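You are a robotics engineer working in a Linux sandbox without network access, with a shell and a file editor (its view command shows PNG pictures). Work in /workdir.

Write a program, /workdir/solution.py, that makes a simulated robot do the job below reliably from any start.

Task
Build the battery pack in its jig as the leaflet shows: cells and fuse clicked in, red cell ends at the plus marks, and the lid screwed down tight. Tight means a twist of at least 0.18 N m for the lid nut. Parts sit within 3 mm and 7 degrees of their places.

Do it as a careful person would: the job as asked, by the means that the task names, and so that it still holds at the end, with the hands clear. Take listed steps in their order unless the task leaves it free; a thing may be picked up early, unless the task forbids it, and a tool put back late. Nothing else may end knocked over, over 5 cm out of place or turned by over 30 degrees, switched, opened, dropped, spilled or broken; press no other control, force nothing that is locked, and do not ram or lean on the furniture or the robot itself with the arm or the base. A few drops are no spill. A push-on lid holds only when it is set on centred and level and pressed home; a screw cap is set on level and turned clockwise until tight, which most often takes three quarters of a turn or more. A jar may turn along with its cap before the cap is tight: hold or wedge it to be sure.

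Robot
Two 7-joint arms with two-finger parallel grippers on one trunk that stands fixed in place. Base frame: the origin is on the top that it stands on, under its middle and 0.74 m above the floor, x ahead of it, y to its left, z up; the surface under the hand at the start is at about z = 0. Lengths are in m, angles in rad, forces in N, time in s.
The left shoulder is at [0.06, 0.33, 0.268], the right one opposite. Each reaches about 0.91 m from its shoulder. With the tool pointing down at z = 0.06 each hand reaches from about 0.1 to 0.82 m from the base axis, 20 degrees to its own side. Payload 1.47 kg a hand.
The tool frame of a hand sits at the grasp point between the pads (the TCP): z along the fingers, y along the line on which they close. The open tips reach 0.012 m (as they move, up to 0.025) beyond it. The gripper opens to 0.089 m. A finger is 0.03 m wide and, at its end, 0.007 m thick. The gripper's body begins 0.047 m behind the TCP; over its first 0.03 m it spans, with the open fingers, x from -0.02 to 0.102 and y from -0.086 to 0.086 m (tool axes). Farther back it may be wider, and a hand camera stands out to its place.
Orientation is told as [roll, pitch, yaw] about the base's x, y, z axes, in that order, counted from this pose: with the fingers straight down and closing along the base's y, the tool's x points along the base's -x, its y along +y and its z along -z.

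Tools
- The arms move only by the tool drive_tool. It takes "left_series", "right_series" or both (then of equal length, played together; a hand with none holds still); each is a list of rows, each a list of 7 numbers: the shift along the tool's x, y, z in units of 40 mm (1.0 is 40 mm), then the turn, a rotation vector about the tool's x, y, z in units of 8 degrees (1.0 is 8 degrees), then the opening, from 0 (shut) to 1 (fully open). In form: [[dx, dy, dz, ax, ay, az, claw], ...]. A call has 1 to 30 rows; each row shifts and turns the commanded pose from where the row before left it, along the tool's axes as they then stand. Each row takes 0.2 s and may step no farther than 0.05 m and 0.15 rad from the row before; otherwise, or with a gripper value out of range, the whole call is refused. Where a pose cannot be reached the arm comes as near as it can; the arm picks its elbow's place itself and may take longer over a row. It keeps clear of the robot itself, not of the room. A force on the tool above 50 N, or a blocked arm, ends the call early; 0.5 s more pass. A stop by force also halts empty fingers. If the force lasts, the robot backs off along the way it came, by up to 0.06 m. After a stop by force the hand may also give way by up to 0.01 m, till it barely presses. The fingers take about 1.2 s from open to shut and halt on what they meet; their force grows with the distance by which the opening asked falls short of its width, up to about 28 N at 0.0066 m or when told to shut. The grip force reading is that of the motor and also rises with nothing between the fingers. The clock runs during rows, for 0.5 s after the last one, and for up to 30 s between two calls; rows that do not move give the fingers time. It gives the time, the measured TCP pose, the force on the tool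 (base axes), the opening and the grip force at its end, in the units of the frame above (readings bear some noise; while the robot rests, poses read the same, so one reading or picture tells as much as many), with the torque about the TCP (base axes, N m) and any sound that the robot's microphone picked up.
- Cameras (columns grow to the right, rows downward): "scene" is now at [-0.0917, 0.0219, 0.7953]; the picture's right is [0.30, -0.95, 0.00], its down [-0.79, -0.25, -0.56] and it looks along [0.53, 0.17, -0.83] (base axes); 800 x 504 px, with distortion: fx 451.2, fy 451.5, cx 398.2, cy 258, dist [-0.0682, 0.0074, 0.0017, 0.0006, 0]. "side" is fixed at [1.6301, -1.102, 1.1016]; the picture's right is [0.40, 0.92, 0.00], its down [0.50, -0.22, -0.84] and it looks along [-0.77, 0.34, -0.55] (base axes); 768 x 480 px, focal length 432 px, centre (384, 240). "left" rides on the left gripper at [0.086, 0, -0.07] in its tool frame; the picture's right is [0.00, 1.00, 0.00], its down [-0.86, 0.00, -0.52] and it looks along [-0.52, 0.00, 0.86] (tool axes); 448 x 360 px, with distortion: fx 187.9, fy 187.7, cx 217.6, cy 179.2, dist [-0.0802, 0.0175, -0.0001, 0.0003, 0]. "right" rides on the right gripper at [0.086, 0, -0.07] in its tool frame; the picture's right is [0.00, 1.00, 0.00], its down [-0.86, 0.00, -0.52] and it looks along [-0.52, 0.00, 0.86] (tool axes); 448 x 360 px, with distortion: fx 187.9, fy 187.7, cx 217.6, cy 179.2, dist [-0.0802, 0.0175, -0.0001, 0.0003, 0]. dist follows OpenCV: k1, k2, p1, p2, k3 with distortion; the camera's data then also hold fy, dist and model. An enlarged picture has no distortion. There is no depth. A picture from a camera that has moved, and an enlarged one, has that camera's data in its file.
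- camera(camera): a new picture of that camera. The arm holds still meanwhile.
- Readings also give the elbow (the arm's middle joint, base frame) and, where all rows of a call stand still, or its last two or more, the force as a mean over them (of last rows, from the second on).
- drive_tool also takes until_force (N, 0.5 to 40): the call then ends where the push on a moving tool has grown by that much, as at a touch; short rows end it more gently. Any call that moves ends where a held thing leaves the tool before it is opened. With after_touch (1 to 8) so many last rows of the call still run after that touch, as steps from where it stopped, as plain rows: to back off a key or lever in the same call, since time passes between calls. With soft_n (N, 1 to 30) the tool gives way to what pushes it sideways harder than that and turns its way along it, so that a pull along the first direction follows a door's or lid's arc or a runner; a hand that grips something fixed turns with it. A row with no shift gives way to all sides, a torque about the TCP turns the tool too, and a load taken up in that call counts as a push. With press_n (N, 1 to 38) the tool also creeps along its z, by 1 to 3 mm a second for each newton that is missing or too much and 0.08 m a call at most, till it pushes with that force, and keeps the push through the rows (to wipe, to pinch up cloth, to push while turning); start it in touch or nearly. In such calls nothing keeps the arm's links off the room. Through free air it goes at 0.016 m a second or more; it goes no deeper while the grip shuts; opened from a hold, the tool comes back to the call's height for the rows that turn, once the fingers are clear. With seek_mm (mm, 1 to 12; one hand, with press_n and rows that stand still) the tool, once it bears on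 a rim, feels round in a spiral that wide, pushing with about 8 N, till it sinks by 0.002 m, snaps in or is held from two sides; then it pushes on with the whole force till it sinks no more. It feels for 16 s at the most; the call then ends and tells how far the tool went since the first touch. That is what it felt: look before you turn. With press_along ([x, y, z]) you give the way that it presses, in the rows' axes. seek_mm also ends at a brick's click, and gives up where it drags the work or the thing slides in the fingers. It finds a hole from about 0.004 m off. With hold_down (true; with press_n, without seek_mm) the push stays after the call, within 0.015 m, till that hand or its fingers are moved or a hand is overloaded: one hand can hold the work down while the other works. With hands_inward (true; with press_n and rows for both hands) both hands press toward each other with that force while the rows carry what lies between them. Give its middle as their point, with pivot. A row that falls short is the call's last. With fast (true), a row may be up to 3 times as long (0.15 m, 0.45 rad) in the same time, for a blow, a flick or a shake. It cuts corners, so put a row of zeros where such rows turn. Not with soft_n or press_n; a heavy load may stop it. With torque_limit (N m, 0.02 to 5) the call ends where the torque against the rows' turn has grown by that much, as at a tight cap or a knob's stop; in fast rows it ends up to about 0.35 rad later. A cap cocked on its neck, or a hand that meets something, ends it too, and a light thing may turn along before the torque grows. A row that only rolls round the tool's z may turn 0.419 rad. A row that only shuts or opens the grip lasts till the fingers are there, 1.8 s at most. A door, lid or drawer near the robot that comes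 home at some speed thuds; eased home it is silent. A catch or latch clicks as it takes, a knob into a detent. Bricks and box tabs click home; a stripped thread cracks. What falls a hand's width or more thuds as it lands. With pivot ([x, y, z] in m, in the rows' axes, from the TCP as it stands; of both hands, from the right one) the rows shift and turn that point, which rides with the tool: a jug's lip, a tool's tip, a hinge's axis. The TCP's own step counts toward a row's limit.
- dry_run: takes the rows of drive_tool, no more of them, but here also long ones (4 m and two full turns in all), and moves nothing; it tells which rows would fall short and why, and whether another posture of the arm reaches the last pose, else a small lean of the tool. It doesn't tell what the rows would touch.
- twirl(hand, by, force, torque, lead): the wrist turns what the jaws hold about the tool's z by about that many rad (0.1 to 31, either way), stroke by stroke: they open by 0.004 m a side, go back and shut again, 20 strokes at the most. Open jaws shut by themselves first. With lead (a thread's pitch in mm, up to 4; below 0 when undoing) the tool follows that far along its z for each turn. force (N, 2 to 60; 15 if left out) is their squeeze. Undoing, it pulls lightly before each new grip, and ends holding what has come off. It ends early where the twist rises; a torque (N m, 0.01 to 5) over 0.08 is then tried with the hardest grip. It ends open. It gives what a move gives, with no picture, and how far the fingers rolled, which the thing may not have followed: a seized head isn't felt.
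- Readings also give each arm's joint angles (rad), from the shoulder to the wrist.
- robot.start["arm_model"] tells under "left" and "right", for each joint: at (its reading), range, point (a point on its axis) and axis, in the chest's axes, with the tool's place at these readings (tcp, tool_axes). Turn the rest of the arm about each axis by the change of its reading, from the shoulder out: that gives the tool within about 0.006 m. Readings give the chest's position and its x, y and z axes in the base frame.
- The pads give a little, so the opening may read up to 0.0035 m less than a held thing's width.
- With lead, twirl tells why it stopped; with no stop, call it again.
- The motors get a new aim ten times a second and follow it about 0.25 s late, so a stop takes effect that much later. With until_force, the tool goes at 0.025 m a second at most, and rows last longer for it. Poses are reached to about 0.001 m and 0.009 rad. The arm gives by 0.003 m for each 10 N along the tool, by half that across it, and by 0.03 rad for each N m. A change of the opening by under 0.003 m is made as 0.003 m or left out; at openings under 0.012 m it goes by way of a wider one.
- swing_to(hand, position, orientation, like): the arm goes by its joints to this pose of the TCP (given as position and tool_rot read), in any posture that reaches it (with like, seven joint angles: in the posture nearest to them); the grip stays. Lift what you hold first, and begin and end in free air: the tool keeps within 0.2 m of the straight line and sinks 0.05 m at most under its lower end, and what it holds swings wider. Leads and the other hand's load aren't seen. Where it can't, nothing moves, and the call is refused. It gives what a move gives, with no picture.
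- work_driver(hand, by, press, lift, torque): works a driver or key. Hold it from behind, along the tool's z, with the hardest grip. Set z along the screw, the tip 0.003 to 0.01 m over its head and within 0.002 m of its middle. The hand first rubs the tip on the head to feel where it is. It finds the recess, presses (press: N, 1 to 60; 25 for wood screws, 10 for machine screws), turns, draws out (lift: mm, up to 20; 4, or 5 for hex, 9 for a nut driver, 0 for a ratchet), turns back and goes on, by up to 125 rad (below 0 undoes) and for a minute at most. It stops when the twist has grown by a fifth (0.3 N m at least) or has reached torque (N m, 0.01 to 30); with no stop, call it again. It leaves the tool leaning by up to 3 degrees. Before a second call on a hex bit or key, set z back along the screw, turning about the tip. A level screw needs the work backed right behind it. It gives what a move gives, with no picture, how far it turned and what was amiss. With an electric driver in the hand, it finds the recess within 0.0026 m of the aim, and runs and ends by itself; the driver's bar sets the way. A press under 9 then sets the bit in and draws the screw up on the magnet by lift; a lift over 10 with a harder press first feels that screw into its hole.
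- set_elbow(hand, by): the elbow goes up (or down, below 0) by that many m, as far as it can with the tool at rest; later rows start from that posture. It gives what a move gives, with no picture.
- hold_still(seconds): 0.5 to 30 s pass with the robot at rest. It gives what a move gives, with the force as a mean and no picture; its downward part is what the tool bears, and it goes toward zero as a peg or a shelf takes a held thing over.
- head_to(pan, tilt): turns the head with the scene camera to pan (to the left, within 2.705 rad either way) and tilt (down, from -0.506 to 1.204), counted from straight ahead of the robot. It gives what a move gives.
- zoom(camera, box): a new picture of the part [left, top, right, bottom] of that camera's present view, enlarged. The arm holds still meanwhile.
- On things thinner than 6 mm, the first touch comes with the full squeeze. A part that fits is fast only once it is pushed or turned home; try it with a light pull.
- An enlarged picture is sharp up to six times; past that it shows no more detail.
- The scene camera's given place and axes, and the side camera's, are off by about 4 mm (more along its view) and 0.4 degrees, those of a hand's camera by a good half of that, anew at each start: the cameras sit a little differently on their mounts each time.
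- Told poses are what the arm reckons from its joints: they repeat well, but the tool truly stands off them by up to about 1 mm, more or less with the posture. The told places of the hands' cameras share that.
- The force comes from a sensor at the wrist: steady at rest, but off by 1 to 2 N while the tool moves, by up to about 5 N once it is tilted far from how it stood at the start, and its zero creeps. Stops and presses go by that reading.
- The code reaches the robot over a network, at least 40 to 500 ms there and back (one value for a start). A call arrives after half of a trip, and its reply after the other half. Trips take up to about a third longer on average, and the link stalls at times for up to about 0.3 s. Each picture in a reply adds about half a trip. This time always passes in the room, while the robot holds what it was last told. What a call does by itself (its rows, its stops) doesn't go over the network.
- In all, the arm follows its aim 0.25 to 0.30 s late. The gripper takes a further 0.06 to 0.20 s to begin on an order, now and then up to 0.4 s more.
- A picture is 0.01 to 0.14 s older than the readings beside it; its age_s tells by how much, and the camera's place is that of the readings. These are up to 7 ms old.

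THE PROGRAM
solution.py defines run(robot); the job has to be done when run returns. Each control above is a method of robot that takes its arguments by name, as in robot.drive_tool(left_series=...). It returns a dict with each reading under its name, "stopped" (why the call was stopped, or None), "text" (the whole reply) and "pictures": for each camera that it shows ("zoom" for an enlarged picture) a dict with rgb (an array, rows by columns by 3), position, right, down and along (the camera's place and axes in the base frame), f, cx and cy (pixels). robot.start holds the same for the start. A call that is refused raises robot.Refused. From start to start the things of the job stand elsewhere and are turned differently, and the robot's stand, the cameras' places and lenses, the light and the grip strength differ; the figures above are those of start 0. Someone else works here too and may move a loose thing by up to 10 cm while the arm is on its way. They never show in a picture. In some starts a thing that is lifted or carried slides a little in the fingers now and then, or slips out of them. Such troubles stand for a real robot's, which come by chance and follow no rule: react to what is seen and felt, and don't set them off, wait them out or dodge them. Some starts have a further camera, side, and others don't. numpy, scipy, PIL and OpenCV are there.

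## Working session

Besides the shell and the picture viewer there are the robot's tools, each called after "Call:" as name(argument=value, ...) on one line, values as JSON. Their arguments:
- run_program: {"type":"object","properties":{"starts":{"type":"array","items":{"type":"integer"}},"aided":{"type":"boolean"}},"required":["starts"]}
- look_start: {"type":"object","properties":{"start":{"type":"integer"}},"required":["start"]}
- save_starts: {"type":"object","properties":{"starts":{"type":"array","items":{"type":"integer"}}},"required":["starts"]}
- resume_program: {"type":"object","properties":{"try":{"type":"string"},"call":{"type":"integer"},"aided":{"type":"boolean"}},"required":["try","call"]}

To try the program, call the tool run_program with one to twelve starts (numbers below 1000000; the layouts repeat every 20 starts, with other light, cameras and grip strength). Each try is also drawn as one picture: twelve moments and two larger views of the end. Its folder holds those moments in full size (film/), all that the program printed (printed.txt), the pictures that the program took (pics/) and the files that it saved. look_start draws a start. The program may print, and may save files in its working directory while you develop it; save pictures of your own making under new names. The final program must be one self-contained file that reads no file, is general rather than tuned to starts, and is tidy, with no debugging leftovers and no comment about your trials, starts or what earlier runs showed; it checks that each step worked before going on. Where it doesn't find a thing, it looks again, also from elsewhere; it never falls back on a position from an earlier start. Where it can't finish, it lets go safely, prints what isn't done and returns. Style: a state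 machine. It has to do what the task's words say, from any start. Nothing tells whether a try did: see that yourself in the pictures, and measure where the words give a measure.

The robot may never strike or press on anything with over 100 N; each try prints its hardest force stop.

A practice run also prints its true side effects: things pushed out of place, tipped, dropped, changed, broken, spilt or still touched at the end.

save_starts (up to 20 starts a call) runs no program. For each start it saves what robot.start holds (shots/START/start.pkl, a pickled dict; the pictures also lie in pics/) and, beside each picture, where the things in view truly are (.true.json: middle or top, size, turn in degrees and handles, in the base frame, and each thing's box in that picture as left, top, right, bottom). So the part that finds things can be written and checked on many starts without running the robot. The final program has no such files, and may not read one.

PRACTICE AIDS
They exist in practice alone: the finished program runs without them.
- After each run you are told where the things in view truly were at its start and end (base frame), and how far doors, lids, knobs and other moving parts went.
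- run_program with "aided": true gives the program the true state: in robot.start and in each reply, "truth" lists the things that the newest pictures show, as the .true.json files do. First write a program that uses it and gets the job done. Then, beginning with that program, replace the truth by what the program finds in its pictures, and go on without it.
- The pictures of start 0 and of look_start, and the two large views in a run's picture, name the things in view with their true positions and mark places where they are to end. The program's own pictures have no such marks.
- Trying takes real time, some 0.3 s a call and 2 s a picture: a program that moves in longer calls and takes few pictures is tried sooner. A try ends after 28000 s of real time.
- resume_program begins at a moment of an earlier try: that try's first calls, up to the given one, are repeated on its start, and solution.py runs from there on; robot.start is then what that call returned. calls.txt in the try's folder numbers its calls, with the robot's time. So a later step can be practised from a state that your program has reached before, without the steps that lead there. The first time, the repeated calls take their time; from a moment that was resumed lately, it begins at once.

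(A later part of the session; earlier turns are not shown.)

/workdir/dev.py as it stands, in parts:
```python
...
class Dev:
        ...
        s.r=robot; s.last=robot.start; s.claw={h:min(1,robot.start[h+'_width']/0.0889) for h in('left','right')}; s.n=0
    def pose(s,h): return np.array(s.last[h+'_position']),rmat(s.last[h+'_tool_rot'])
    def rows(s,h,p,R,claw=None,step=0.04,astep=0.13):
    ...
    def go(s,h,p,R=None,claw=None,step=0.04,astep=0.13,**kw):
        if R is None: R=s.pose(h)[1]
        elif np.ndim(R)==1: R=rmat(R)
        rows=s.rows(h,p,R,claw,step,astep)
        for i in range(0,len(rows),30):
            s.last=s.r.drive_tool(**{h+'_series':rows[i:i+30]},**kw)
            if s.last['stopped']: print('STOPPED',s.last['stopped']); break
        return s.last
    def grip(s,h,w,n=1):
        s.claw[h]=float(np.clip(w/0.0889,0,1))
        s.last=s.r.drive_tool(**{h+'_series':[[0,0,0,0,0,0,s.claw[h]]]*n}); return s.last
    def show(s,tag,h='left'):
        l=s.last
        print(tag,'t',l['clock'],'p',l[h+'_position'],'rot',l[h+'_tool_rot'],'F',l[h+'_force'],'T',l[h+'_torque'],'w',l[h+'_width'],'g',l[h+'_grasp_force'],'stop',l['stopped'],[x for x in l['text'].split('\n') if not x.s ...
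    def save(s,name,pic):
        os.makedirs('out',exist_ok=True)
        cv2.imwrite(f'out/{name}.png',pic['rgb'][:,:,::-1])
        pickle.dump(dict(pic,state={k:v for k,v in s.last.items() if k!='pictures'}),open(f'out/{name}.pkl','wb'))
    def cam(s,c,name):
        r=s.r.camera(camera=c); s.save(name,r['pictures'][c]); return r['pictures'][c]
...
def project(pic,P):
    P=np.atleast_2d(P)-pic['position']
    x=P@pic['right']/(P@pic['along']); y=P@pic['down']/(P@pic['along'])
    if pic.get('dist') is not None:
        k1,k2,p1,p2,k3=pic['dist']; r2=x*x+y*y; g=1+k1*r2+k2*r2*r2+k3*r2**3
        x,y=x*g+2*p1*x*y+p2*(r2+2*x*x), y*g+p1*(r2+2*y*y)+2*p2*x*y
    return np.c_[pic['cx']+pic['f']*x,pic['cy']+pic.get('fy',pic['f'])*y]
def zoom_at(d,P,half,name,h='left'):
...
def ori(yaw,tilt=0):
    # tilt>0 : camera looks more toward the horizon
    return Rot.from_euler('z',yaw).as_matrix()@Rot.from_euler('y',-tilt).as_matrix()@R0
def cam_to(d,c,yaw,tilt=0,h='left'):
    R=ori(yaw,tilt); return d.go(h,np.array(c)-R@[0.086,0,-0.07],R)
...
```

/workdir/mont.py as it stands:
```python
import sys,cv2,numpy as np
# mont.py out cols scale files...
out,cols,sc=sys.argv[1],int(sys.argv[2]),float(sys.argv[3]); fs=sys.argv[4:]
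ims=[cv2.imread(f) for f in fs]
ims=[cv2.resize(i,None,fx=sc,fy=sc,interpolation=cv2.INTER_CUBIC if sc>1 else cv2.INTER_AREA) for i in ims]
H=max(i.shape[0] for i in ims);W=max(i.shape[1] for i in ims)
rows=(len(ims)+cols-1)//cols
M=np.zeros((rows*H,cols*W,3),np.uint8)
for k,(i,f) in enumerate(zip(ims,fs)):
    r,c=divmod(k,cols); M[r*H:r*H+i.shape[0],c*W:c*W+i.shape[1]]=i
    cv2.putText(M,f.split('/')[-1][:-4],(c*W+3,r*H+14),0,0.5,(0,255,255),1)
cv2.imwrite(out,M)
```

Call:
run_program(starts=[0])

```text
start 0: the program ran to its end; ended at 24 s after 34 calls; force stops 0; side effects: none; picture: runs/005_start0/film.png
truly, at the start (base frame, m): protection board middle [0.232, 0.105, 0.023], turned 180.0 degrees; output module middle [0.213, 0.185, 0.019], turned -180.0 degrees; battery case lid middle [0.487, 0.3, 0.031], turned -180.0 degrees; pack cell middle [0.747, 0.334, 0.017], turned -90.0 degrees; pack cell middle [0.747, 0.297, 0.017], turned 90.0 degrees; pack cell middle [0.747, 0.26, 0.017], turned 90.0 degrees; pack cell middle [0.747, 0.223, 0.017], turned -90.0 degrees; pack cell middle [0.747, 0.186, 0.017], turned 90.0 degrees; pack cell middle [0.747, 0.149, 0.017], turned -90.0 degrees; pack cell middle [0.747, 0.112, 0.017], turned -90.0 degrees; pack cell middle [0.747, 0.075, 0.017], turned 90.0 degrees; pack fuse middle [0.167, 0.105, 0.02], turned -180.0 degrees; lid nut middle [0.242, 0.33, 0.016], turned -180.0 degrees; lid nut middle [0.18, 0.33, 0.016], turned -180.0 degrees; lid nut middle [0.242, 0.265, 0.016], turned -180.0 degrees; lid nut middle [0.18, 0.265, 0.016], turned -180.0 degrees
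truly, at the end (base frame, m): protection board middle [0.232, 0.105, 0.023], turned 180.0 degrees; output module middle [0.213, 0.185, 0.019], turned -180.0 degrees; battery case lid middle [0.487, 0.3, 0.031], turned -180.0 degrees; pack cell middle [0.747, 0.334, 0.017], turned -90.0 degrees; pack cell middle [0.747, 0.297, 0.017], turned 90.0 degrees; pack cell middle [0.747, 0.26, 0.017], turned 90.0 degrees; pack cell middle [0.747, 0.223, 0.017], turned -90.0 degrees; pack cell middle [0.747, 0.186, 0.017], turned 90.0 degrees; pack cell middle [0.747, 0.149, 0.017], turned -90.0 degrees; pack cell middle [0.747, 0.112, 0.017], turned -90.0 degrees; pack cell middle [0.747, 0.075, 0.017], turned 90.0 degrees; pack fuse middle [0.167, 0.105, 0.02], turned -180.0 degrees; lid nut middle [0.242, 0.33, 0.016], turned -180.0 degrees; lid nut middle [0.242, 0.265, 0.016], turned -180.0 degrees; lid nut middle [0.18, 0.265, 0.016], turned -180.0 degrees; battery kit board middle [0.477, 0.21, 0.009], turned -180.0 degrees
 fall short: row 1, 2 (row 1: the arm would meet the robot's body; short by 0.024 m and 0.0 rad; no clear posture reaches the last pose from here; it does with the tool turned by [0.0, 0.262, 0.0] rad about the base axes)
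DRY left [0.18, 0.265, 0.02] -3.14 left hand would fall short: row 2 (row 2: joint 2, 4 at its end (1 is at the shoulder); short by 0.081 m and 0.0 rad; another posture of the arm reaches the last pose)
DRY left [0.18, 0.265, 0.02] -4.71 left hand would fall short: row 2 (row 2: joint 2, 4 at its end (1 is at the shoulder); short by 0.081 m and 0.017 rad; no clear posture reaches the last pose from here; it does with the tool turned by [0.0, 0.262, 0.0] rad about the base axes)
DRY left [0.167, 0.105, 0.03] 0 left hand would fall short: row 1, 2 (row 1: joint 2, 7 at its end (1 is at the shoulder); short by 0.011 m and 0.07 rad; another posture of the arm reaches the last pose)
DRY left [0.167, 0.105, 0.03] -1.57 every row is in reach
DRY left [0.167, 0.105, 0.03] -3.14 every row is in reach
DRY left [0.167, 0.105, 0.03] -4.71 every row is in reach
DRY left [0.747, 0.075, 0.02] 0 left hand would fall short: row 1, 2 (row 1: joint 7 at its end (1 is at the shoulder); short by 0.031 m and 0.122 rad; no clear posture reaches the last pose from here; it does with the tool turned by [0.0, -0.262, 0.0] rad about the base axes)
DRY left [0.747, 0.075, 0.02] -3.14 left hand would fall short: row 1, 2 (row 1: the arm is stretched; short by 0.017 m and 0.07 rad; no clear posture reaches the last pose from here; it does with the tool turned by [0.0, -0.262, 0.0] rad about the base axes)
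DRY right [0.18, 0.33, 0.02] 0 right hand would fall short: row 1, 2 (row 1: the arm would meet the other arm; short by 0.152 m and 0.0 rad; no clear posture reaches the last pose from here)
DRY right [0.18, 0.33, 0.02] 1.57 right hand would fall short: row 1, 2 (row 1: the arm would meet the other arm; short by 0.152 m and 0.332 rad; no clear posture reaches the last pose from here)
DRY right [0.18, 0.33, 0.02] 3.14 right hand would fall short: row 1, 2 (row 1: joint 1, 7 at its end (1 is at the shoulder); short by 0.277 m and 1.187 rad; no clear posture reaches the last pose from here; it does with the tool turned by [0.367, 0.367, 0.0] rad about the base axes)
DRY right [0.18, 0.33, 0.02] 4.71 right hand would fall short: row 1, 2 (row 1: joint 1, 7 at its end (1 is at the shoulder); short by 0.418 m and 2.67 rad; no clear posture reaches the last pose from here)
```

```bash
cd /workdir; cut -c1-330 $(ls -d runs/* | tail -1)/printed.txt
```

```text
a t 7.1 p [0.4, 0.2191, 0.1998] rot [0.0, -0.002, -1.571] F [0.7, -0.3, 0.1] T [0.03, 0.1, 0.0] w 0.0889 g 0.1 stop None ["left joints allow a turn about the tool's z of: [5.061, -2.094]"]
still t 8.1 p [0.3995, 0.2202, 0.1997] rot [0.002, 0.0, -1.571] F [0.1, -0.4, 0.3] T [0.08, 0.01, 0.0] w 0.0889 g 0.0 stop None ["left joints allow a turn about the tool's z of: [5.061, -2.094]"]
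still t 9.1 p [0.3995, 0.2202, 0.1997] rot [0.002, 0.0, -1.571] F [0.3, -0.4, 0.3] T [0.07, 0.05, 0.0] w 0.0889 g 0.1 stop None ["left joints allow a turn about the tool's z of: [5.061, -2.094]"]
still t 10.1 p [0.3995, 0.2202, 0.1997] rot [0.002, 0.0, -1.571] F [0.2, -0.2, 0.3] T [0.04, 0.03, 0.0] w 0.0889 g 0.0 stop None ["left joints allow a turn about the tool's z of: [5.061, -2.094]"]
corr t 11.1 p [0.4003, 0.2197, 0.2002] rot [0.0, 0.0, -1.571] F [-0.1, -0.2, -0.5] T [0.05, 0.0, 0.0] w 0.0889 g 0.0 stop None ["left joints allow a turn about the tool's z of: [5.061, -2.094]"]
corr t 12.2 p [0.4002, 0.2198, 0.2002] rot [0.002, 0.0, -1.571] F [0.2, -0.6, 0.0] T [0.09, 0.04, 0.0] w 0.0889 g 0.1 stop None ["left joints allow a turn about the tool's z of: [5.061, -2.094]"]
corr t 13.2 p [0.4002, 0.2198, 0.2002] rot [0.002, 0.0, -1.571] F [0.1, -0.5, -0.1] T [0.09, 0.01, 0.0] w 0.0889 g 0.1 stop None ["left joints allow a turn about the tool's z of: [5.061, -2.094]"]
0.2mm t 14.2 p [0.3998, 0.2208, 0.1998] rot [0.002, 0.0, -1.571] F [0.1, -0.7, 0.0] T [0.12, 0.03, 0.0] w 0.0889 g 0.0 stop None ["left joints allow a turn about the tool's z of: [5.061, -2.094]"]
0.2mm t 15.2 p [0.3998, 0.2207, 0.1998] rot [0.002, 0.0, -1.571] F [0.1, -0.7, 0.1] T [0.11, 0.03, 0.01] w 0.0889 g 0.0 stop None ["left joints allow a turn about the tool's z of: [5.061, -2.094]"]
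0.2mm t 16.2 p [0.3998, 0.2207, 0.1998] rot [0.002, 0.0, -1.571] F [0.1, -0.7, 0.1] T [0.12, 0.02, 0.01] w 0.0889 g 0.0 stop None ["left joints allow a turn about the tool's z of: [5.061, -2.094]"]
0.2mm t 17.2 p [0.3998, 0.2207, 0.1998] rot [0.002, 0.0, -1.571] F [0.2, -0.6, 0.3] T [0.1, 0.03, 0.0] w 0.0889 g 0.1 stop None ["left joints allow a turn about the tool's z of: [5.061, -2.094]"]
DRY left [0.18, 0.33, 0.02] 0 left hand would fall short: row 1, 2 (row 1: the arm would meet the robot's body; short by 0.055 m and 0.332 rad; no clear posture reaches the last pose from here)
DRY left [0.18, 0.33, 0.02] -1.57 left hand would fall short: row 1, 2 (row 1: the arm would meet the robot's body; short by 0.04 m and 0.0 rad; no clear posture reaches the last pose from here)
DRY left [0.18, 0.33, 0.02] -3.14 left hand would fall short: row 1, 2 (row 1: the arm would meet the robot's body; short by 0.008 m and 0.052 rad; no clear posture reaches the last pose from here; it does with the tool turned by [-0.192, 0.192, 0.0] rad about the base axes)
DRY left [0.18, 0.33, 0.02] -4.71 left hand would fall short: row 1, 2 (row 1: the arm would meet the robot's body; short by 0.028 m and 0.332 rad; no clear posture reaches the last pose from here)
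DRY left [0.242, 0.33, 0.02] 0 left hand would fall short: row 2 (row 2: the arm would meet the robot's body; short by 0.078 m and 0.0 rad; no clear posture reaches the last pose from here; it does with the tool turned by [-0.262, 0.0, 0.0] rad about the base axes)
DRY left [0.242, 0.33, 0.02] -1.57 every row is in reach
DRY left [0.242, 0.33, 0.02] -3.14 every row is in reach
DRY left [0.242, 0.33, 0.02] -4.71 every row is in reach
DRY left [0.18, 0.265, 0.02] 0 left hand would fall short: row 1, 2 (row 1: the arm would meet the robot's body; short by 0.042 m and 0.279 rad; no clear posture reaches the last pose from here; it does with the tool turned by [0.262, 0.0, 0.0] rad about the base axes)
DRY left [0.18, 0.265, 0.02] -1.57 left hand would fall short: row 1, 2 (row 1: the arm would meet the robot's body; short by 0.024 m and 0.0 rad; no clear posture reaches the last pose from here; it does with the tool turned by [0.0, 0.262, 0.0] rad about the base axes)
DRY left [0.18, 0.265, 0.02] -3.14 left hand would fall short: row 2 (row 2: joint 2, 4 at its end (1 is at the shoulder); short by 0.081 m and 0.0 rad; another posture of the arm reaches the last pose)
DRY left [0.18, 0.265, 0.02] -4.71 left hand would fall short: row 2 (row 2: joint 2, 4 at its end (1 is at the shoulder); short by 0.081 m and 0.017 rad; no clear posture reaches the last pose from here; it does with the tool turned by [0.0, 0.262, 0.0] rad about the base axes)
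DRY left [0.167, 0.105, 0.03] 0 left hand would fall short: row 1, 2 (row 1: joint 2, 7 at its end (1 is at the shoulder); short by 0.011 m and 0.07 rad; another posture of the arm reaches the last pose)
DRY left [0.167, 0.105, 0.03] -1.57 every row is in reach
DRY left [0.167, 0.105, 0.03] -3.14 every row is in reach
DRY left [0.167, 0.105, 0.03] -4.71 every row is in reach
DRY left [0.747, 0.075, 0.02] 0 left hand would fall short: row 1, 2 (row 1: joint 7 at its end (1 is at the shoulder); short by 0.031 m and 0.122 rad; no clear posture reaches the last pose from here; it does with the tool turned by [0.0, -0.262, 0.0] rad about the base axes)
DRY left [0.747, 0.075, 0.02] -3.14 left hand would fall short: row 1, 2 (row 1: the arm is stretched; short by 0.017 m and 0.07 rad; no clear posture reaches the last pose from here; it does with the tool turned by [0.0, -0.262, 0.0] rad about the base axes)
DRY right [0.18, 0.33, 0.02] 0 right hand would fall short: row 1, 2 (row 1: the arm would meet the other arm; short by 0.152 m and 0.0 rad; no clear posture reaches the last pose from here)
DRY right [0.18, 0.33, 0.02] 1.57 right hand would fall short: row 1, 2 (row 1: the arm would meet the other arm; short by 0.152 m and 0.332 rad; no clear posture reaches the last pose from here)
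DRY right [0.18, 0.33, 0.02] 3.14 right hand would fall short: row 1, 2 (row 1: joint 1, 7 at its end (1 is at the shoulder); short by 0.277 m and 1.187 rad; no clear posture reaches the last pose from here; it does with the tool turned by [0.367, 0.367, 0.0] rad about the base axes)
DRY right [0.18, 0.33, 0.02] 4.71 right hand would fall short: row 1, 2 (row 1: joint 1, 7 at its end (1 is at the shoulder); short by 0.418 m and 2.67 rad; no clear posture reaches the last pose from here)
```

```bash
cd /workdir; cat > solution.py <<'EOF'
import sys,os,time
sys.path.insert(0,'/workdir')
from dev import *
def dry(d,h,p,yaw):
    p0,Ra=d.pose(h); R=ori(yaw)
    y0=d.last[h+'_tool_rot'][2]
    rows=[[*(Ra.T@(np.array([p[0],p[1],0.12])-p0)/0.04),0,0,-(yaw-y0)/np.radians(8),0.5],[0,0,(0.12-p[2])/0.04,0,0,0,0.5]]
    r=d.r.dry_run(**{h+'_series':[[float(x) for x in r] for r in rows]}); print('DRY',h,p,round(yaw,2),r['text'][:300].replace('\n',' / '))
def run(robot):
    d=Dev(robot)
    t0=time.time()
    r=d.go('right',[0.35,-0.35,0.35])
    d.go('left',[0.40,0.22,0.20],ori(-np.pi/2))
    k=0
    def view(c,yaw,tilt,pts):
        nonlocal k
        d.cam_to(c,yaw,tilt); d.grip('left',0.0889,2)
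        d.cam('left',f'v{k:02d}_f')
        for j,(P,hf) in enumerate(pts): d.zoom_at(P,hf,f'v{k:02d}_{j}')
        k+=1
    A=([0.335,0.15,0.02],0.065);B=([0.42,0.15,0.02],0.07);C=([0.52,0.15,0.02],0.07);D=([0.61,0.15,0.02],0.07)
    view([0.36,0.18,0.17],-np.pi/2,-0.15,[A,B,C])
    view([0.48,0.18,0.17],-np.pi/2,-0.15,[A,B,C,D])
    view([0.60,0.18,0.17],-np.pi/2,-0.15,[B,C,D,([0.747,0.13,0.02],0.06)])
    view([0.48,0.25,0.20],-np.pi/2,0,[A,B,C,D])
    view([0.66,0.15,0.18],-np.pi,0,[C,D,B])
    view([0.42,0.15,0.18],-np.pi,0,[A,B,([0.232,0.105,0.02],0.045)])
    view([0.36,0.10,0.18],-1.5*np.pi,0,[A,B,C,([0.232,0.105,0.02],0.045)])
    view([0.58,0.10,0.18],-1.5*np.pi,0,[B,C,D])
    d.cam_to([0.58,0.15,0.2],-np.pi,0)
    d.cam_to([0.58,0.15,0.2],-np.pi/2,0)
    view([0.45,0.16,0.18],-0.3,0,[C,D])
    print('real',time.time()-t0)
    d.go('left',[0.40,0.55,0.25],ori(-np.pi/2))
    d.go('right',[0.30,-0.05,0.38],ori(np.pi/2)); d.show('r','right'); print(d.last['right_joint angles'])
    d.go('right',[0.25,0.15,0.25],ori(np.pi/2)); d.show('r','right'); print(d.last['right_joint angles'])
    for p in ([0.18,0.33,0.02],[0.18,0.265,0.02],[0.651,0.184,0.05],[0.651,0.116,0.05]):
      for yaw in (0,np.pi/2,np.pi,1.5*np.pi):
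        dry(d,'right',p,yaw)
EOF
```

```text
(no output)
```

Call:
run_program(starts=[0])

```text
start 0: the program ran to its end; ended at 78 s after 80 calls; force stops 0; side effects: none; picture: runs/006_start0/film.png
truly, at the start (base frame, m): protection board middle [0.232, 0.105, 0.023], turned 180.0 degrees; output module middle [0.213, 0.185, 0.019], turned -180.0 degrees; battery case lid middle [0.487, 0.3, 0.031], turned -180.0 degrees; pack cell middle [0.747, 0.334, 0.017], turned -90.0 degrees; pack cell middle [0.747, 0.297, 0.017], turned 90.0 degrees; pack cell middle [0.747, 0.26, 0.017], turned 90.0 degrees; pack cell middle [0.747, 0.223, 0.017], turned -90.0 degrees; pack cell middle [0.747, 0.186, 0.017], turned 90.0 degrees; pack cell middle [0.747, 0.149, 0.017], turned -90.0 degrees; pack cell middle [0.747, 0.112, 0.017], turned -90.0 degrees; pack cell middle [0.747, 0.075, 0.017], turned 90.0 degrees; pack fuse middle [0.167, 0.105, 0.02], turned -180.0 degrees; lid nut middle [0.242, 0.33, 0.016], turned -180.0 degrees; lid nut middle [0.18, 0.33, 0.016], turned -180.0 degrees; lid nut middle [0.242, 0.265, 0.016], turned -180.0 degrees; lid nut middle [0.18, 0.265, 0.016], turned -180.0 degrees
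truly, at the end (base frame, m): protection board middle [0.232, 0.105, 0.023], turned 180.0 degrees; output module middle [0.213, 0.185, 0.019], turned -180.0 degrees; battery case lid middle [0.487, 0.3, 0.031], turned -180.0 degrees; pack cell middle [0.747, 0.334, 0.017], turned -90.0 degrees; pack cell middle [0.747, 0.297, 0.017], turned 90.0 degrees; pack cell middle [0.747, 0.26, 0.017], turned 90.0 degrees; pack cell middle [0.747, 0.223, 0.017], turned -90.0 degrees; pack cell middle [0.747, 0.186, 0.017], turned 90.0 degrees; pack cell middle [0.747, 0.149, 0.017], turned -90.0 degrees; pack cell middle [0.747, 0.112, 0.017], turned -90.0 degrees; pack cell middle [0.747, 0.075, 0.017], turned 90.0 degrees; pack fuse middle [0.167, 0.105, 0.02], turned -180.0 degrees; lid nut middle [0.242, 0.33, 0.016], turned -180.0 degrees; lid nut middle [0.18, 0.33, 0.016], turned -180.0 degrees; lid nut middle [0.242, 0.265, 0.016], turned -180.0 degrees; lid nut middle [0.18, 0.265, 0.016], turned -180.0 degrees
 2 (row 1: joint 1, 7 at its end (1 is at the shoulder); short by 0.201 m and 3.089 rad; no clear posture reaches the last pose from here; it does with the tool turned by [0.0, 0.262, 0.0] rad about the base axes)
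DRY right [0.651, 0.184, 0.05] 0 right hand would fall short: row 1, 2 (row 1: joint 1, 7 at its end (1 is at the shoulder); short by 0.404 m and 1.501 rad; no clear posture reaches the last pose from here; it does with the tool turned by [0.367, -0.367, 0.0] rad about the base axes)
DRY right [0.651, 0.184, 0.05] 1.57 right hand would fall short: row 1, 2 (row 1: joint 1, 7 at its end (1 is at the shoulder); short by 0.412 m and 0.0 rad; no clear posture reaches the last pose from here; it does with the tool turned by [0.367, -0.367, 0.0] rad about the base axes)
DRY right [0.651, 0.184, 0.05] 3.14 right hand would fall short: row 1, 2 (row 1: joint 1, 7 at its end (1 is at the shoulder); short by 0.415 m and 1.536 rad; no clear posture reaches the last pose from here; it does with the tool turned by [0.367, -0.367, 0.0] rad about the base axes)
DRY right [0.651, 0.184, 0.05] 4.71 right hand would fall short: row 1, 2 (row 1: joint 1, 7 at its end (1 is at the shoulder); short by 0.417 m and 3.089 rad; no clear posture reaches the last pose from here; it does with the tool turned by [0.367, -0.367, 0.0] rad about the base axes)
DRY right [0.651, 0.116, 0.05] 0 right hand would fall short: row 1, 2 (row 1: joint 1 at its end (1 is at the shoulder); short by 0.372 m and 1.396 rad; no clear posture reaches the last pose from here; it does with the tool turned by [0.524, 0.0, 0.0] rad about the base axes)
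DRY right [0.651, 0.116, 0.05] 1.57 right hand would fall short: row 1, 2 (row 1: joint 1, 7 at its end (1 is at the shoulder); short by 0.351 m and 0.0 rad; no clear posture reaches the last pose from here; it does with the tool turned by [0.0, -0.524, 0.0] rad about the base axes)
DRY right [0.651, 0.116, 0.05] 3.14 right hand would fall short: row 1, 2 (row 1: joint 1, 7 at its end (1 is at the shoulder); short by 0.402 m and 1.501 rad; no clear posture reaches the last pose from here; it does with the tool turned by [0.192, -0.192, 0.0] rad about the base axes)
DRY right [0.651, 0.116, 0.05] 4.71 right hand would fall short: row 1, 2 (row 1: joint 1, 7 at its end (1 is at the shoulder); short by 0.414 m and 3.072 rad; no clear posture reaches the last pose from here; it does with the tool turned by [0.192, -0.192, 0.0] rad about the base axes)
```

```bash
cd /workdir; cut -c1-250 runs/006_start0/printed.txt | head -14; cd runs/006_start0/out; python3 /workdir/mont.py /workdir/tmp/b.png 4 0.9 v00_0.png v00_1.png v01_0.png v01_2.png v01_3.png v02_2.png v02_3.png v03_1.png v04_0.png v04_1.png v05_0.png v05_2.png v06_0.png v06_3.png v07_2.png v08_1.png
```

```text
real 60.00353646278381
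r t 71.2 p [0.2992, -0.0513, 0.3806] rot [0.002, 0.0, 1.567] F [0.2, -0.2, -0.2] T [0.05, 0.02, 0.0] w 0.0889 g 0.0 stop None ["right joints allow a turn about the tool's z of: [6.283, -0.349]"]
[2.548, -1.03, -0.864, 1.88, -0.777, 1.953, -3.058]
r t 73.4 p [0.2532, 0.1349, 0.2576] rot [-0.004, 0.002, 1.573] F [0.1, -0.6, -0.1] T [0.09, 0.03, -0.01] w 0.0889 g 0.1 stop None ['right hand out of reach, approached as far as the arm can: row 7 (row 7: joint 1, 7 at its end (1 is at the shoulder);
[3.065, -0.651, -1.548, 1.801, -0.665, 1.403, -3.06]
DRY right [0.18, 0.33, 0.02] 0 right hand would fall short: row 1, 2 (row 1: joint 1, 7 at its end (1 is at the shoulder); short by 0.247 m and 1.553 rad; no clear posture reaches the last pose from here)
DRY right [0.18, 0.33, 0.02] 1.57 right hand would fall short: row 1, 2 (row 1: joint 1, 7 at its end (1 is at the shoulder); short by 0.248 m and 0.0 rad; no clear posture reaches the last pose from here)
DRY right [0.18, 0.33, 0.02] 3.14 right hand would fall short: row 1, 2 (row 1: joint 1, 7 at its end (1 is at the shoulder); short by 0.249 m and 1.571 rad; no clear posture reaches the last pose from here; it does with the tool turned by [0.192, 0.
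DRY right [0.18, 0.33, 0.02] 4.71 right hand would fall short: row 1, 2 (row 1: joint 1, 7 at its end (1 is at the shoulder); short by 0.249 m and 3.107 rad; no clear posture reaches the last pose from here)
DRY right [0.18, 0.265, 0.02] 0 right hand would fall short: row 1, 2 (row 1: joint 1, 7 at its end (1 is at the shoulder); short by 0.198 m and 1.518 rad; no clear posture reaches the last pose from here; it does with the tool turned by [0.192, 0.19
DRY right [0.18, 0.265, 0.02] 1.57 right hand would fall short: row 1, 2 (row 1: joint 1, 7 at its end (1 is at the shoulder); short by 0.2 m and 0.0 rad; no clear posture reaches the last pose from here; it does with the tool turned by [0.0, 0.262, 
DRY right [0.18, 0.265, 0.02] 3.14 right hand would fall short: row 1, 2 (row 1: joint 1, 7 at its end (1 is at the shoulder); short by 0.201 m and 1.553 rad; another posture of the arm reaches the last pose)
DRY right [0.18, 0.265, 0.02] 4.71 right hand would fall short: row 1, 2 (row 1: joint 1, 7 at its end (1 is at the shoulder); short by 0.201 m and 3.089 rad; no clear posture reaches the last pose from here; it does with the tool turned by [0.0, 0.2
DRY right [0.651, 0.184, 0.05] 0 right hand would fall short: row 1, 2 (row 1: joint 1, 7 at its end (1 is at the shoulder); short by 0.404 m and 1.501 rad; no clear posture reaches the last pose from here; it does with the tool turned by [0.367, -0.
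```

View /workdir/tmp/b.png

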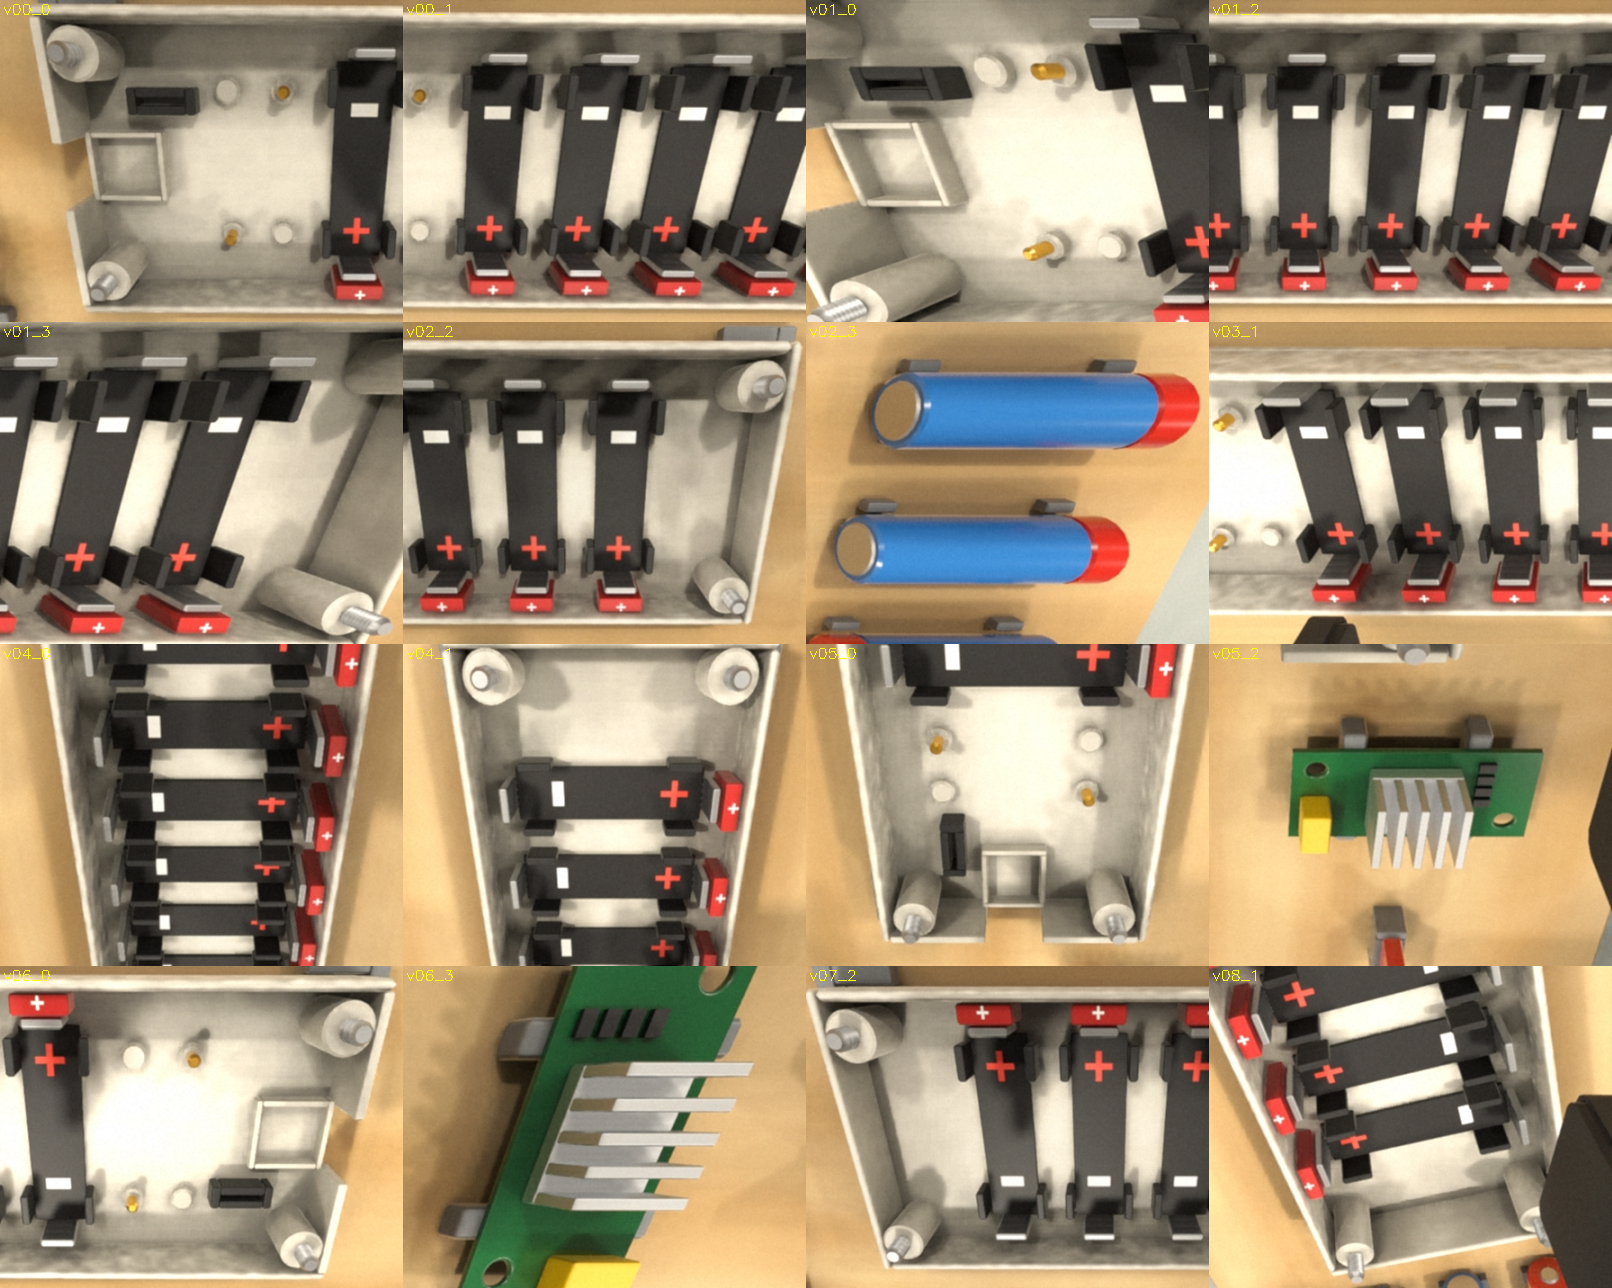

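```bash
cd /workdir; cat > geo.py <<'EOF'
import numpy as np, cv2, pickle, glob
from dev import *
from scipy.optimize import least_squares
def load(f): return pickle.load(open(f,'rb'))
def axes(p): return np.c_[p['right'],p['down'],p['along']]
def corrected(p,c):
    q=dict(p); A=axes(p); q['position']=p['position']+A@c[:3]
    A=A@Rot.from_rotvec(c[3:6]).as_matrix(); q['right'],q['down'],q['along']=A.T
    return q
def ortho(p,x0,x1,y0,y1,z,res):
    xs=np.arange(x0,x1,res); ys=np.arange(y1,y0,-res)
    X,Y=np.meshgrid(xs,ys); uv=project(p,np.c_[X.ravel(),Y.ravel(),np.full(X.size,z)]).reshape(*X.shape,2).astype(np.float32)
    return cv2.remap(p['rgb'],uv[...,0],uv[...,1],cv2.INTER_CUBIC),xs,ys
def ray(p,uv):
    uv=np.atleast_2d(uv).astype(float)
    xy=(uv-[p['cx'],p['cy']])/[p['f'],p.get('fy',p['f'])]
    if p.get('dist') is not None: xy=cv2.undistortPoints(xy[:,None],np.eye(3),np.array(p['dist']))[:,0]
    return np.c_[xy,np.ones(len(xy))]@axes(p).T
def onplane(p,uv,z):
    r=ray(p,uv); return p['position']+r*((z-p['position'][2])/r[:,2])[:,None]
def grid(im,xs,ys,step=0.005):
    im=im.copy(); res=xs[1]-xs[0]
    for g in np.arange(np.ceil(xs[0]/step),xs[-1]/step):
        u=int(round((g*step-xs[0])/res)); im[:,u]=im[:,u]*0.6+np.array([0,100,100])
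        if g%2==0: cv2.putText(im,f'{g*step*1000:.0f}',(u+1,10),0,0.4,(255,255,0),1)
    for g in np.arange(np.ceil(ys[-1]/step),ys[0]/step):
        v=int(round((ys[0]-g*step)/res)); im[v]=im[v]*0.6+np.array([0,100,100])
        if g%2==0: cv2.putText(im,f'{g*step*1000:.0f}',(1,v-1),0,0.4,(255,255,0),1)
    return im
def w(f,im): cv2.imwrite(f,im[:,:,::-1])
EOF
cat > t1.py <<'EOF'
from geo import *
ps={f.split('/')[-1][:-4]:load(f) for f in sorted(glob.glob('runs/006_start0/out/v*_[0-9].pkl'))}
out=[]
for n in ['v00_0','v06_0','v01_2']:
    im,xs,ys=ortho(ps[n],0.285,0.56,0.095,0.205,0.012,0.0002); out.append(grid(im,xs,ys,0.01))
w('tmp/a.png',np.vstack(out))
EOF
python3 t1.py
```

```text
(no output)
```

View /workdir/tmp/a.png

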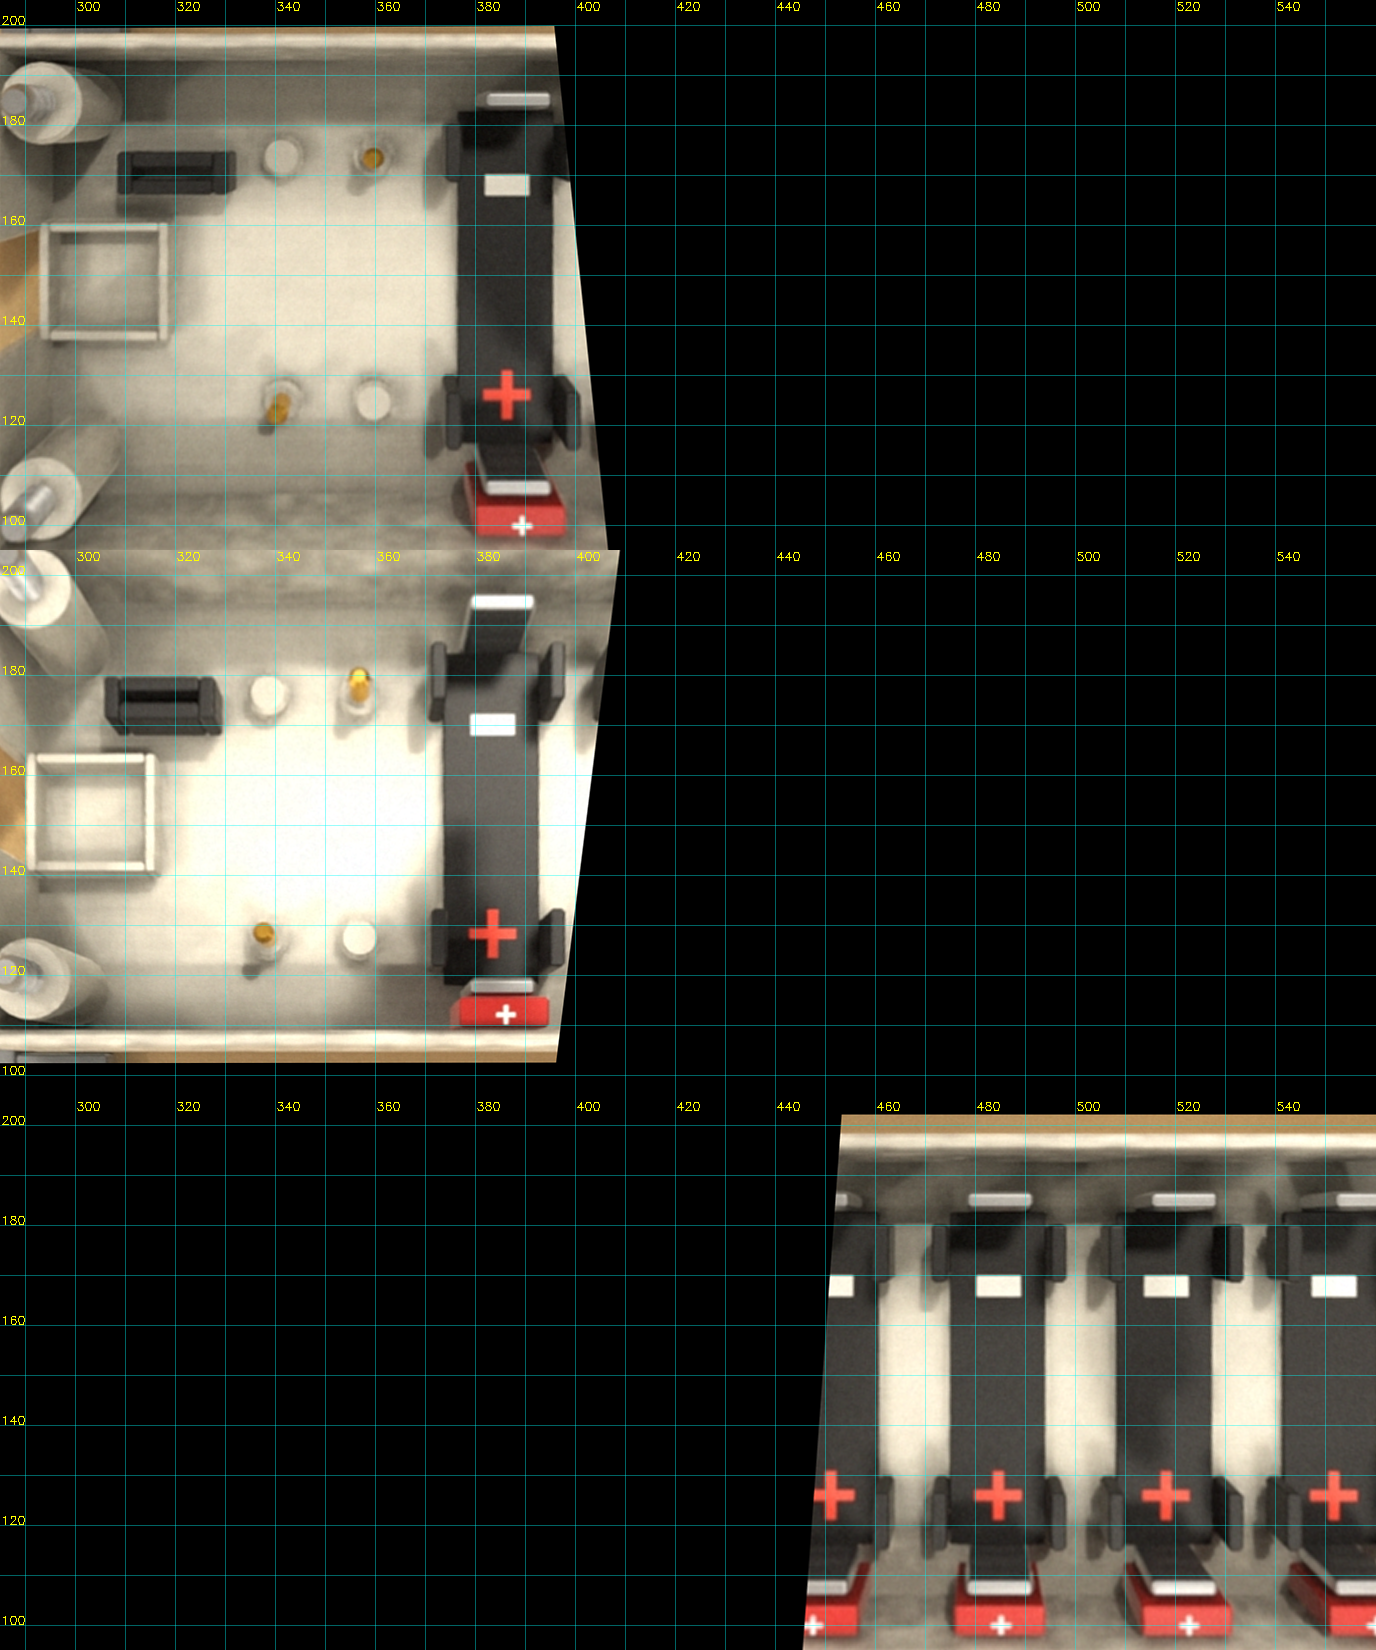

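```bash
cd /workdir; cat > t2.py <<'EOF'
from geo import *
ps={f.split('/')[-1][:-4]:load(f) for f in sorted(glob.glob('runs/006_start0/out/v*_[0-9].pkl'))}
def centroid(p,P,kind,half):
    res=0.0001
    im,xs,ys=ortho(p,P[0]-half[0],P[0]+half[0],P[1]-half[1],P[1]+half[1],P[2],res)
    uv=project(p,[[P[0]+a*half[0],P[1]+b*half[1],P[2]] for a in(-1,1) for b in(-1,1)])
    if uv.min()<0 or uv[:,0].max()>447 or uv[:,1].max()>357: return
    f=im.astype(float)
    s={'plus':f[...,0]-f[...,1],'minus':f.min(2),'top':f[...,1]}[kind]
    t=(np.percentile(s,99)+np.percentile(s,30))/2
    n,lab,st,c=cv2.connectedComponentsWithStats((s>t).astype(np.uint8))
    best=None
    for i in range(1,n):
        x,y,W,H,a=st[i]
        if x==0 or y==0 or x+W>=len(xs) or y+H>=len(ys): continue
        if best is None or a>st[best,4]: best=i
    if best is None: return
    return project(p,[xs[0]+c[best,0]*res,ys[0]-c[best,1]*res,P[2]])[0],st[best,2:]
obs=[]
c=np.zeros(6); g=np.array([0.3845,0.15,0,0.033,-0.023,0.019,0.0125,-0.041,0.034])
def pt(g,k,kind):
    x=k*g[3]; y,z={'plus':(g[4],g[6]),'minus':(g[5],g[6]),'top':(g[7],g[8])}[kind]
    return np.array([g[0]+x*np.cos(g[2])-y*np.sin(g[2]),g[1]+x*np.sin(g[2])+y*np.cos(g[2]),z])
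for it in range(3):
    obs=[]
    for n,p in ps.items():
        q=corrected(p,c)
        for k in range(8):
            for kind,half,area in(('plus',(.008,.008),(3000,3900)),('minus',(.007,.005),(3100,4200)),('top',(.004,.0035),(250,700))):
                if kind=='top' and it==0: continue
                r=centroid(q,pt(g,k,kind),kind,half)
                if r is not None and area[0]<r[1][2]<area[1]: obs.append((n,k,kind,r[0],r[1]))
    def res(x):
        c=x[:6]; g=np.r_[x[6],0.15,x[7:]]; Q={n:corrected(p,c) for n,p in ps.items()}
        return np.concatenate([(project(Q[n],pt(g,k,kind))[0]-uv)/ps[n]['f']*170 for n,k,kind,uv,_ in obs])
    s=least_squares(res,np.r_[c,g[0],g[2:]],loss='soft_l1',f_scale=0.2,x_scale=0.001)
    c=s.x[:6]; g=np.r_[s.x[6],0.15,s.x[7:]]
    print(len(obs),np.round(c*1000,2),np.round(g*1000,2),np.sqrt(np.mean(s.fun**2)))
r=s.fun.reshape(-1,2)
for n in ps:
    m=[i for i,o in enumerate(obs) if o[0]==n]
    if m: print(n,len(m),np.round(r[m].mean(0),2),np.round(r[m].std(0),2))
for kind in('plus','minus','top'): print(kind,np.median([o[4] for o in obs if o[2]==kind],0))
np.save('tmp/c0.npy',c)
EOF
python3 t2.py
```

```text
74 [-0.98 -0.26 -0.95 -0.67 -1.29 -0.3 ] [384.36 150.    -0.47  33.05 -22.57  18.64  15.14 -41.    34.  ] 0.16347649336600387
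118 [-1.01 -0.2  -1.29 -1.38 -1.33 -0.19] [384.4  150.    -0.78  33.05 -22.55  18.66  15.58 -39.75  32.44] 0.2024260894498992
165 [-0.99 -0.28 -1.23 -1.58 -1.33 -0.42] [384.42 150.    -0.68  33.04 -22.56  18.66  15.5  -39.72  32.45] 0.1918582001170491
v00_0 3 [-0.32  0.05] [0.01 0.03]
v00_1 8 [-0.46  0.09] [0.09 0.05]
v00_2 4 [-0.82  0.02] [0.22 0.05]
v01_0 1 [ 0.13 -0.17] [0. 0.]
v01_1 6 [ 0.2  -0.08] [0.04 0.02]
v01_2 7 [ 0.21 -0.06] [0.03 0.01]
v01_3 5 [ 0.04 -0.09] [0.17 0.04]
v02_0 4 [ 0.08 -0.12] [0.23 0.11]
v02_1 11 [-0.03  0.01] [0.19 0.04]
v02_2 8 [-0.06  0.03] [0.06 0.04]
v03_0 1 [-0.11 -0.01] [0. 0.]
v03_1 7 [-0.04  0.01] [0.03 0.03]
v03_2 7 [0.05 0.01] [0.02 0.02]
v03_3 5 [0.03 0.01] [0.07 0.04]
v04_0 11 [ 0.23 -0.05] [0.07 0.15]
v04_1 6 [ 0.3  -0.08] [0.09 0.12]
v04_2 7 [0.14 0.03] [0.03 0.04]
v05_0 1 [-0.05 -0.15] [0. 0.]
v05_1 7 [ 0.02 -0.17] [0.02 0.14]
v06_0 3 [-0.08  0.07] [0.04 0.02]
v06_1 9 [-0.1   0.08] [0.04 0.04]
v06_2 5 [0.02 0.02] [0.27 0.02]
v07_0 5 [0.06 0.2 ] [0.36 0.04]
v07_1 10 [0.08 0.15] [0.09 0.08]
v07_2 7 [-0.05  0.14] [0.05 0.08]
v08_0 10 [-0.03 -0.08] [0.05 0.09]
v08_1 7 [-0.07 -0.29] [0.05 0.15]
plus [  92.5   97.  3700.5]
minus [  89.   43. 3697.]
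top [ 36.  35. 603.]
```

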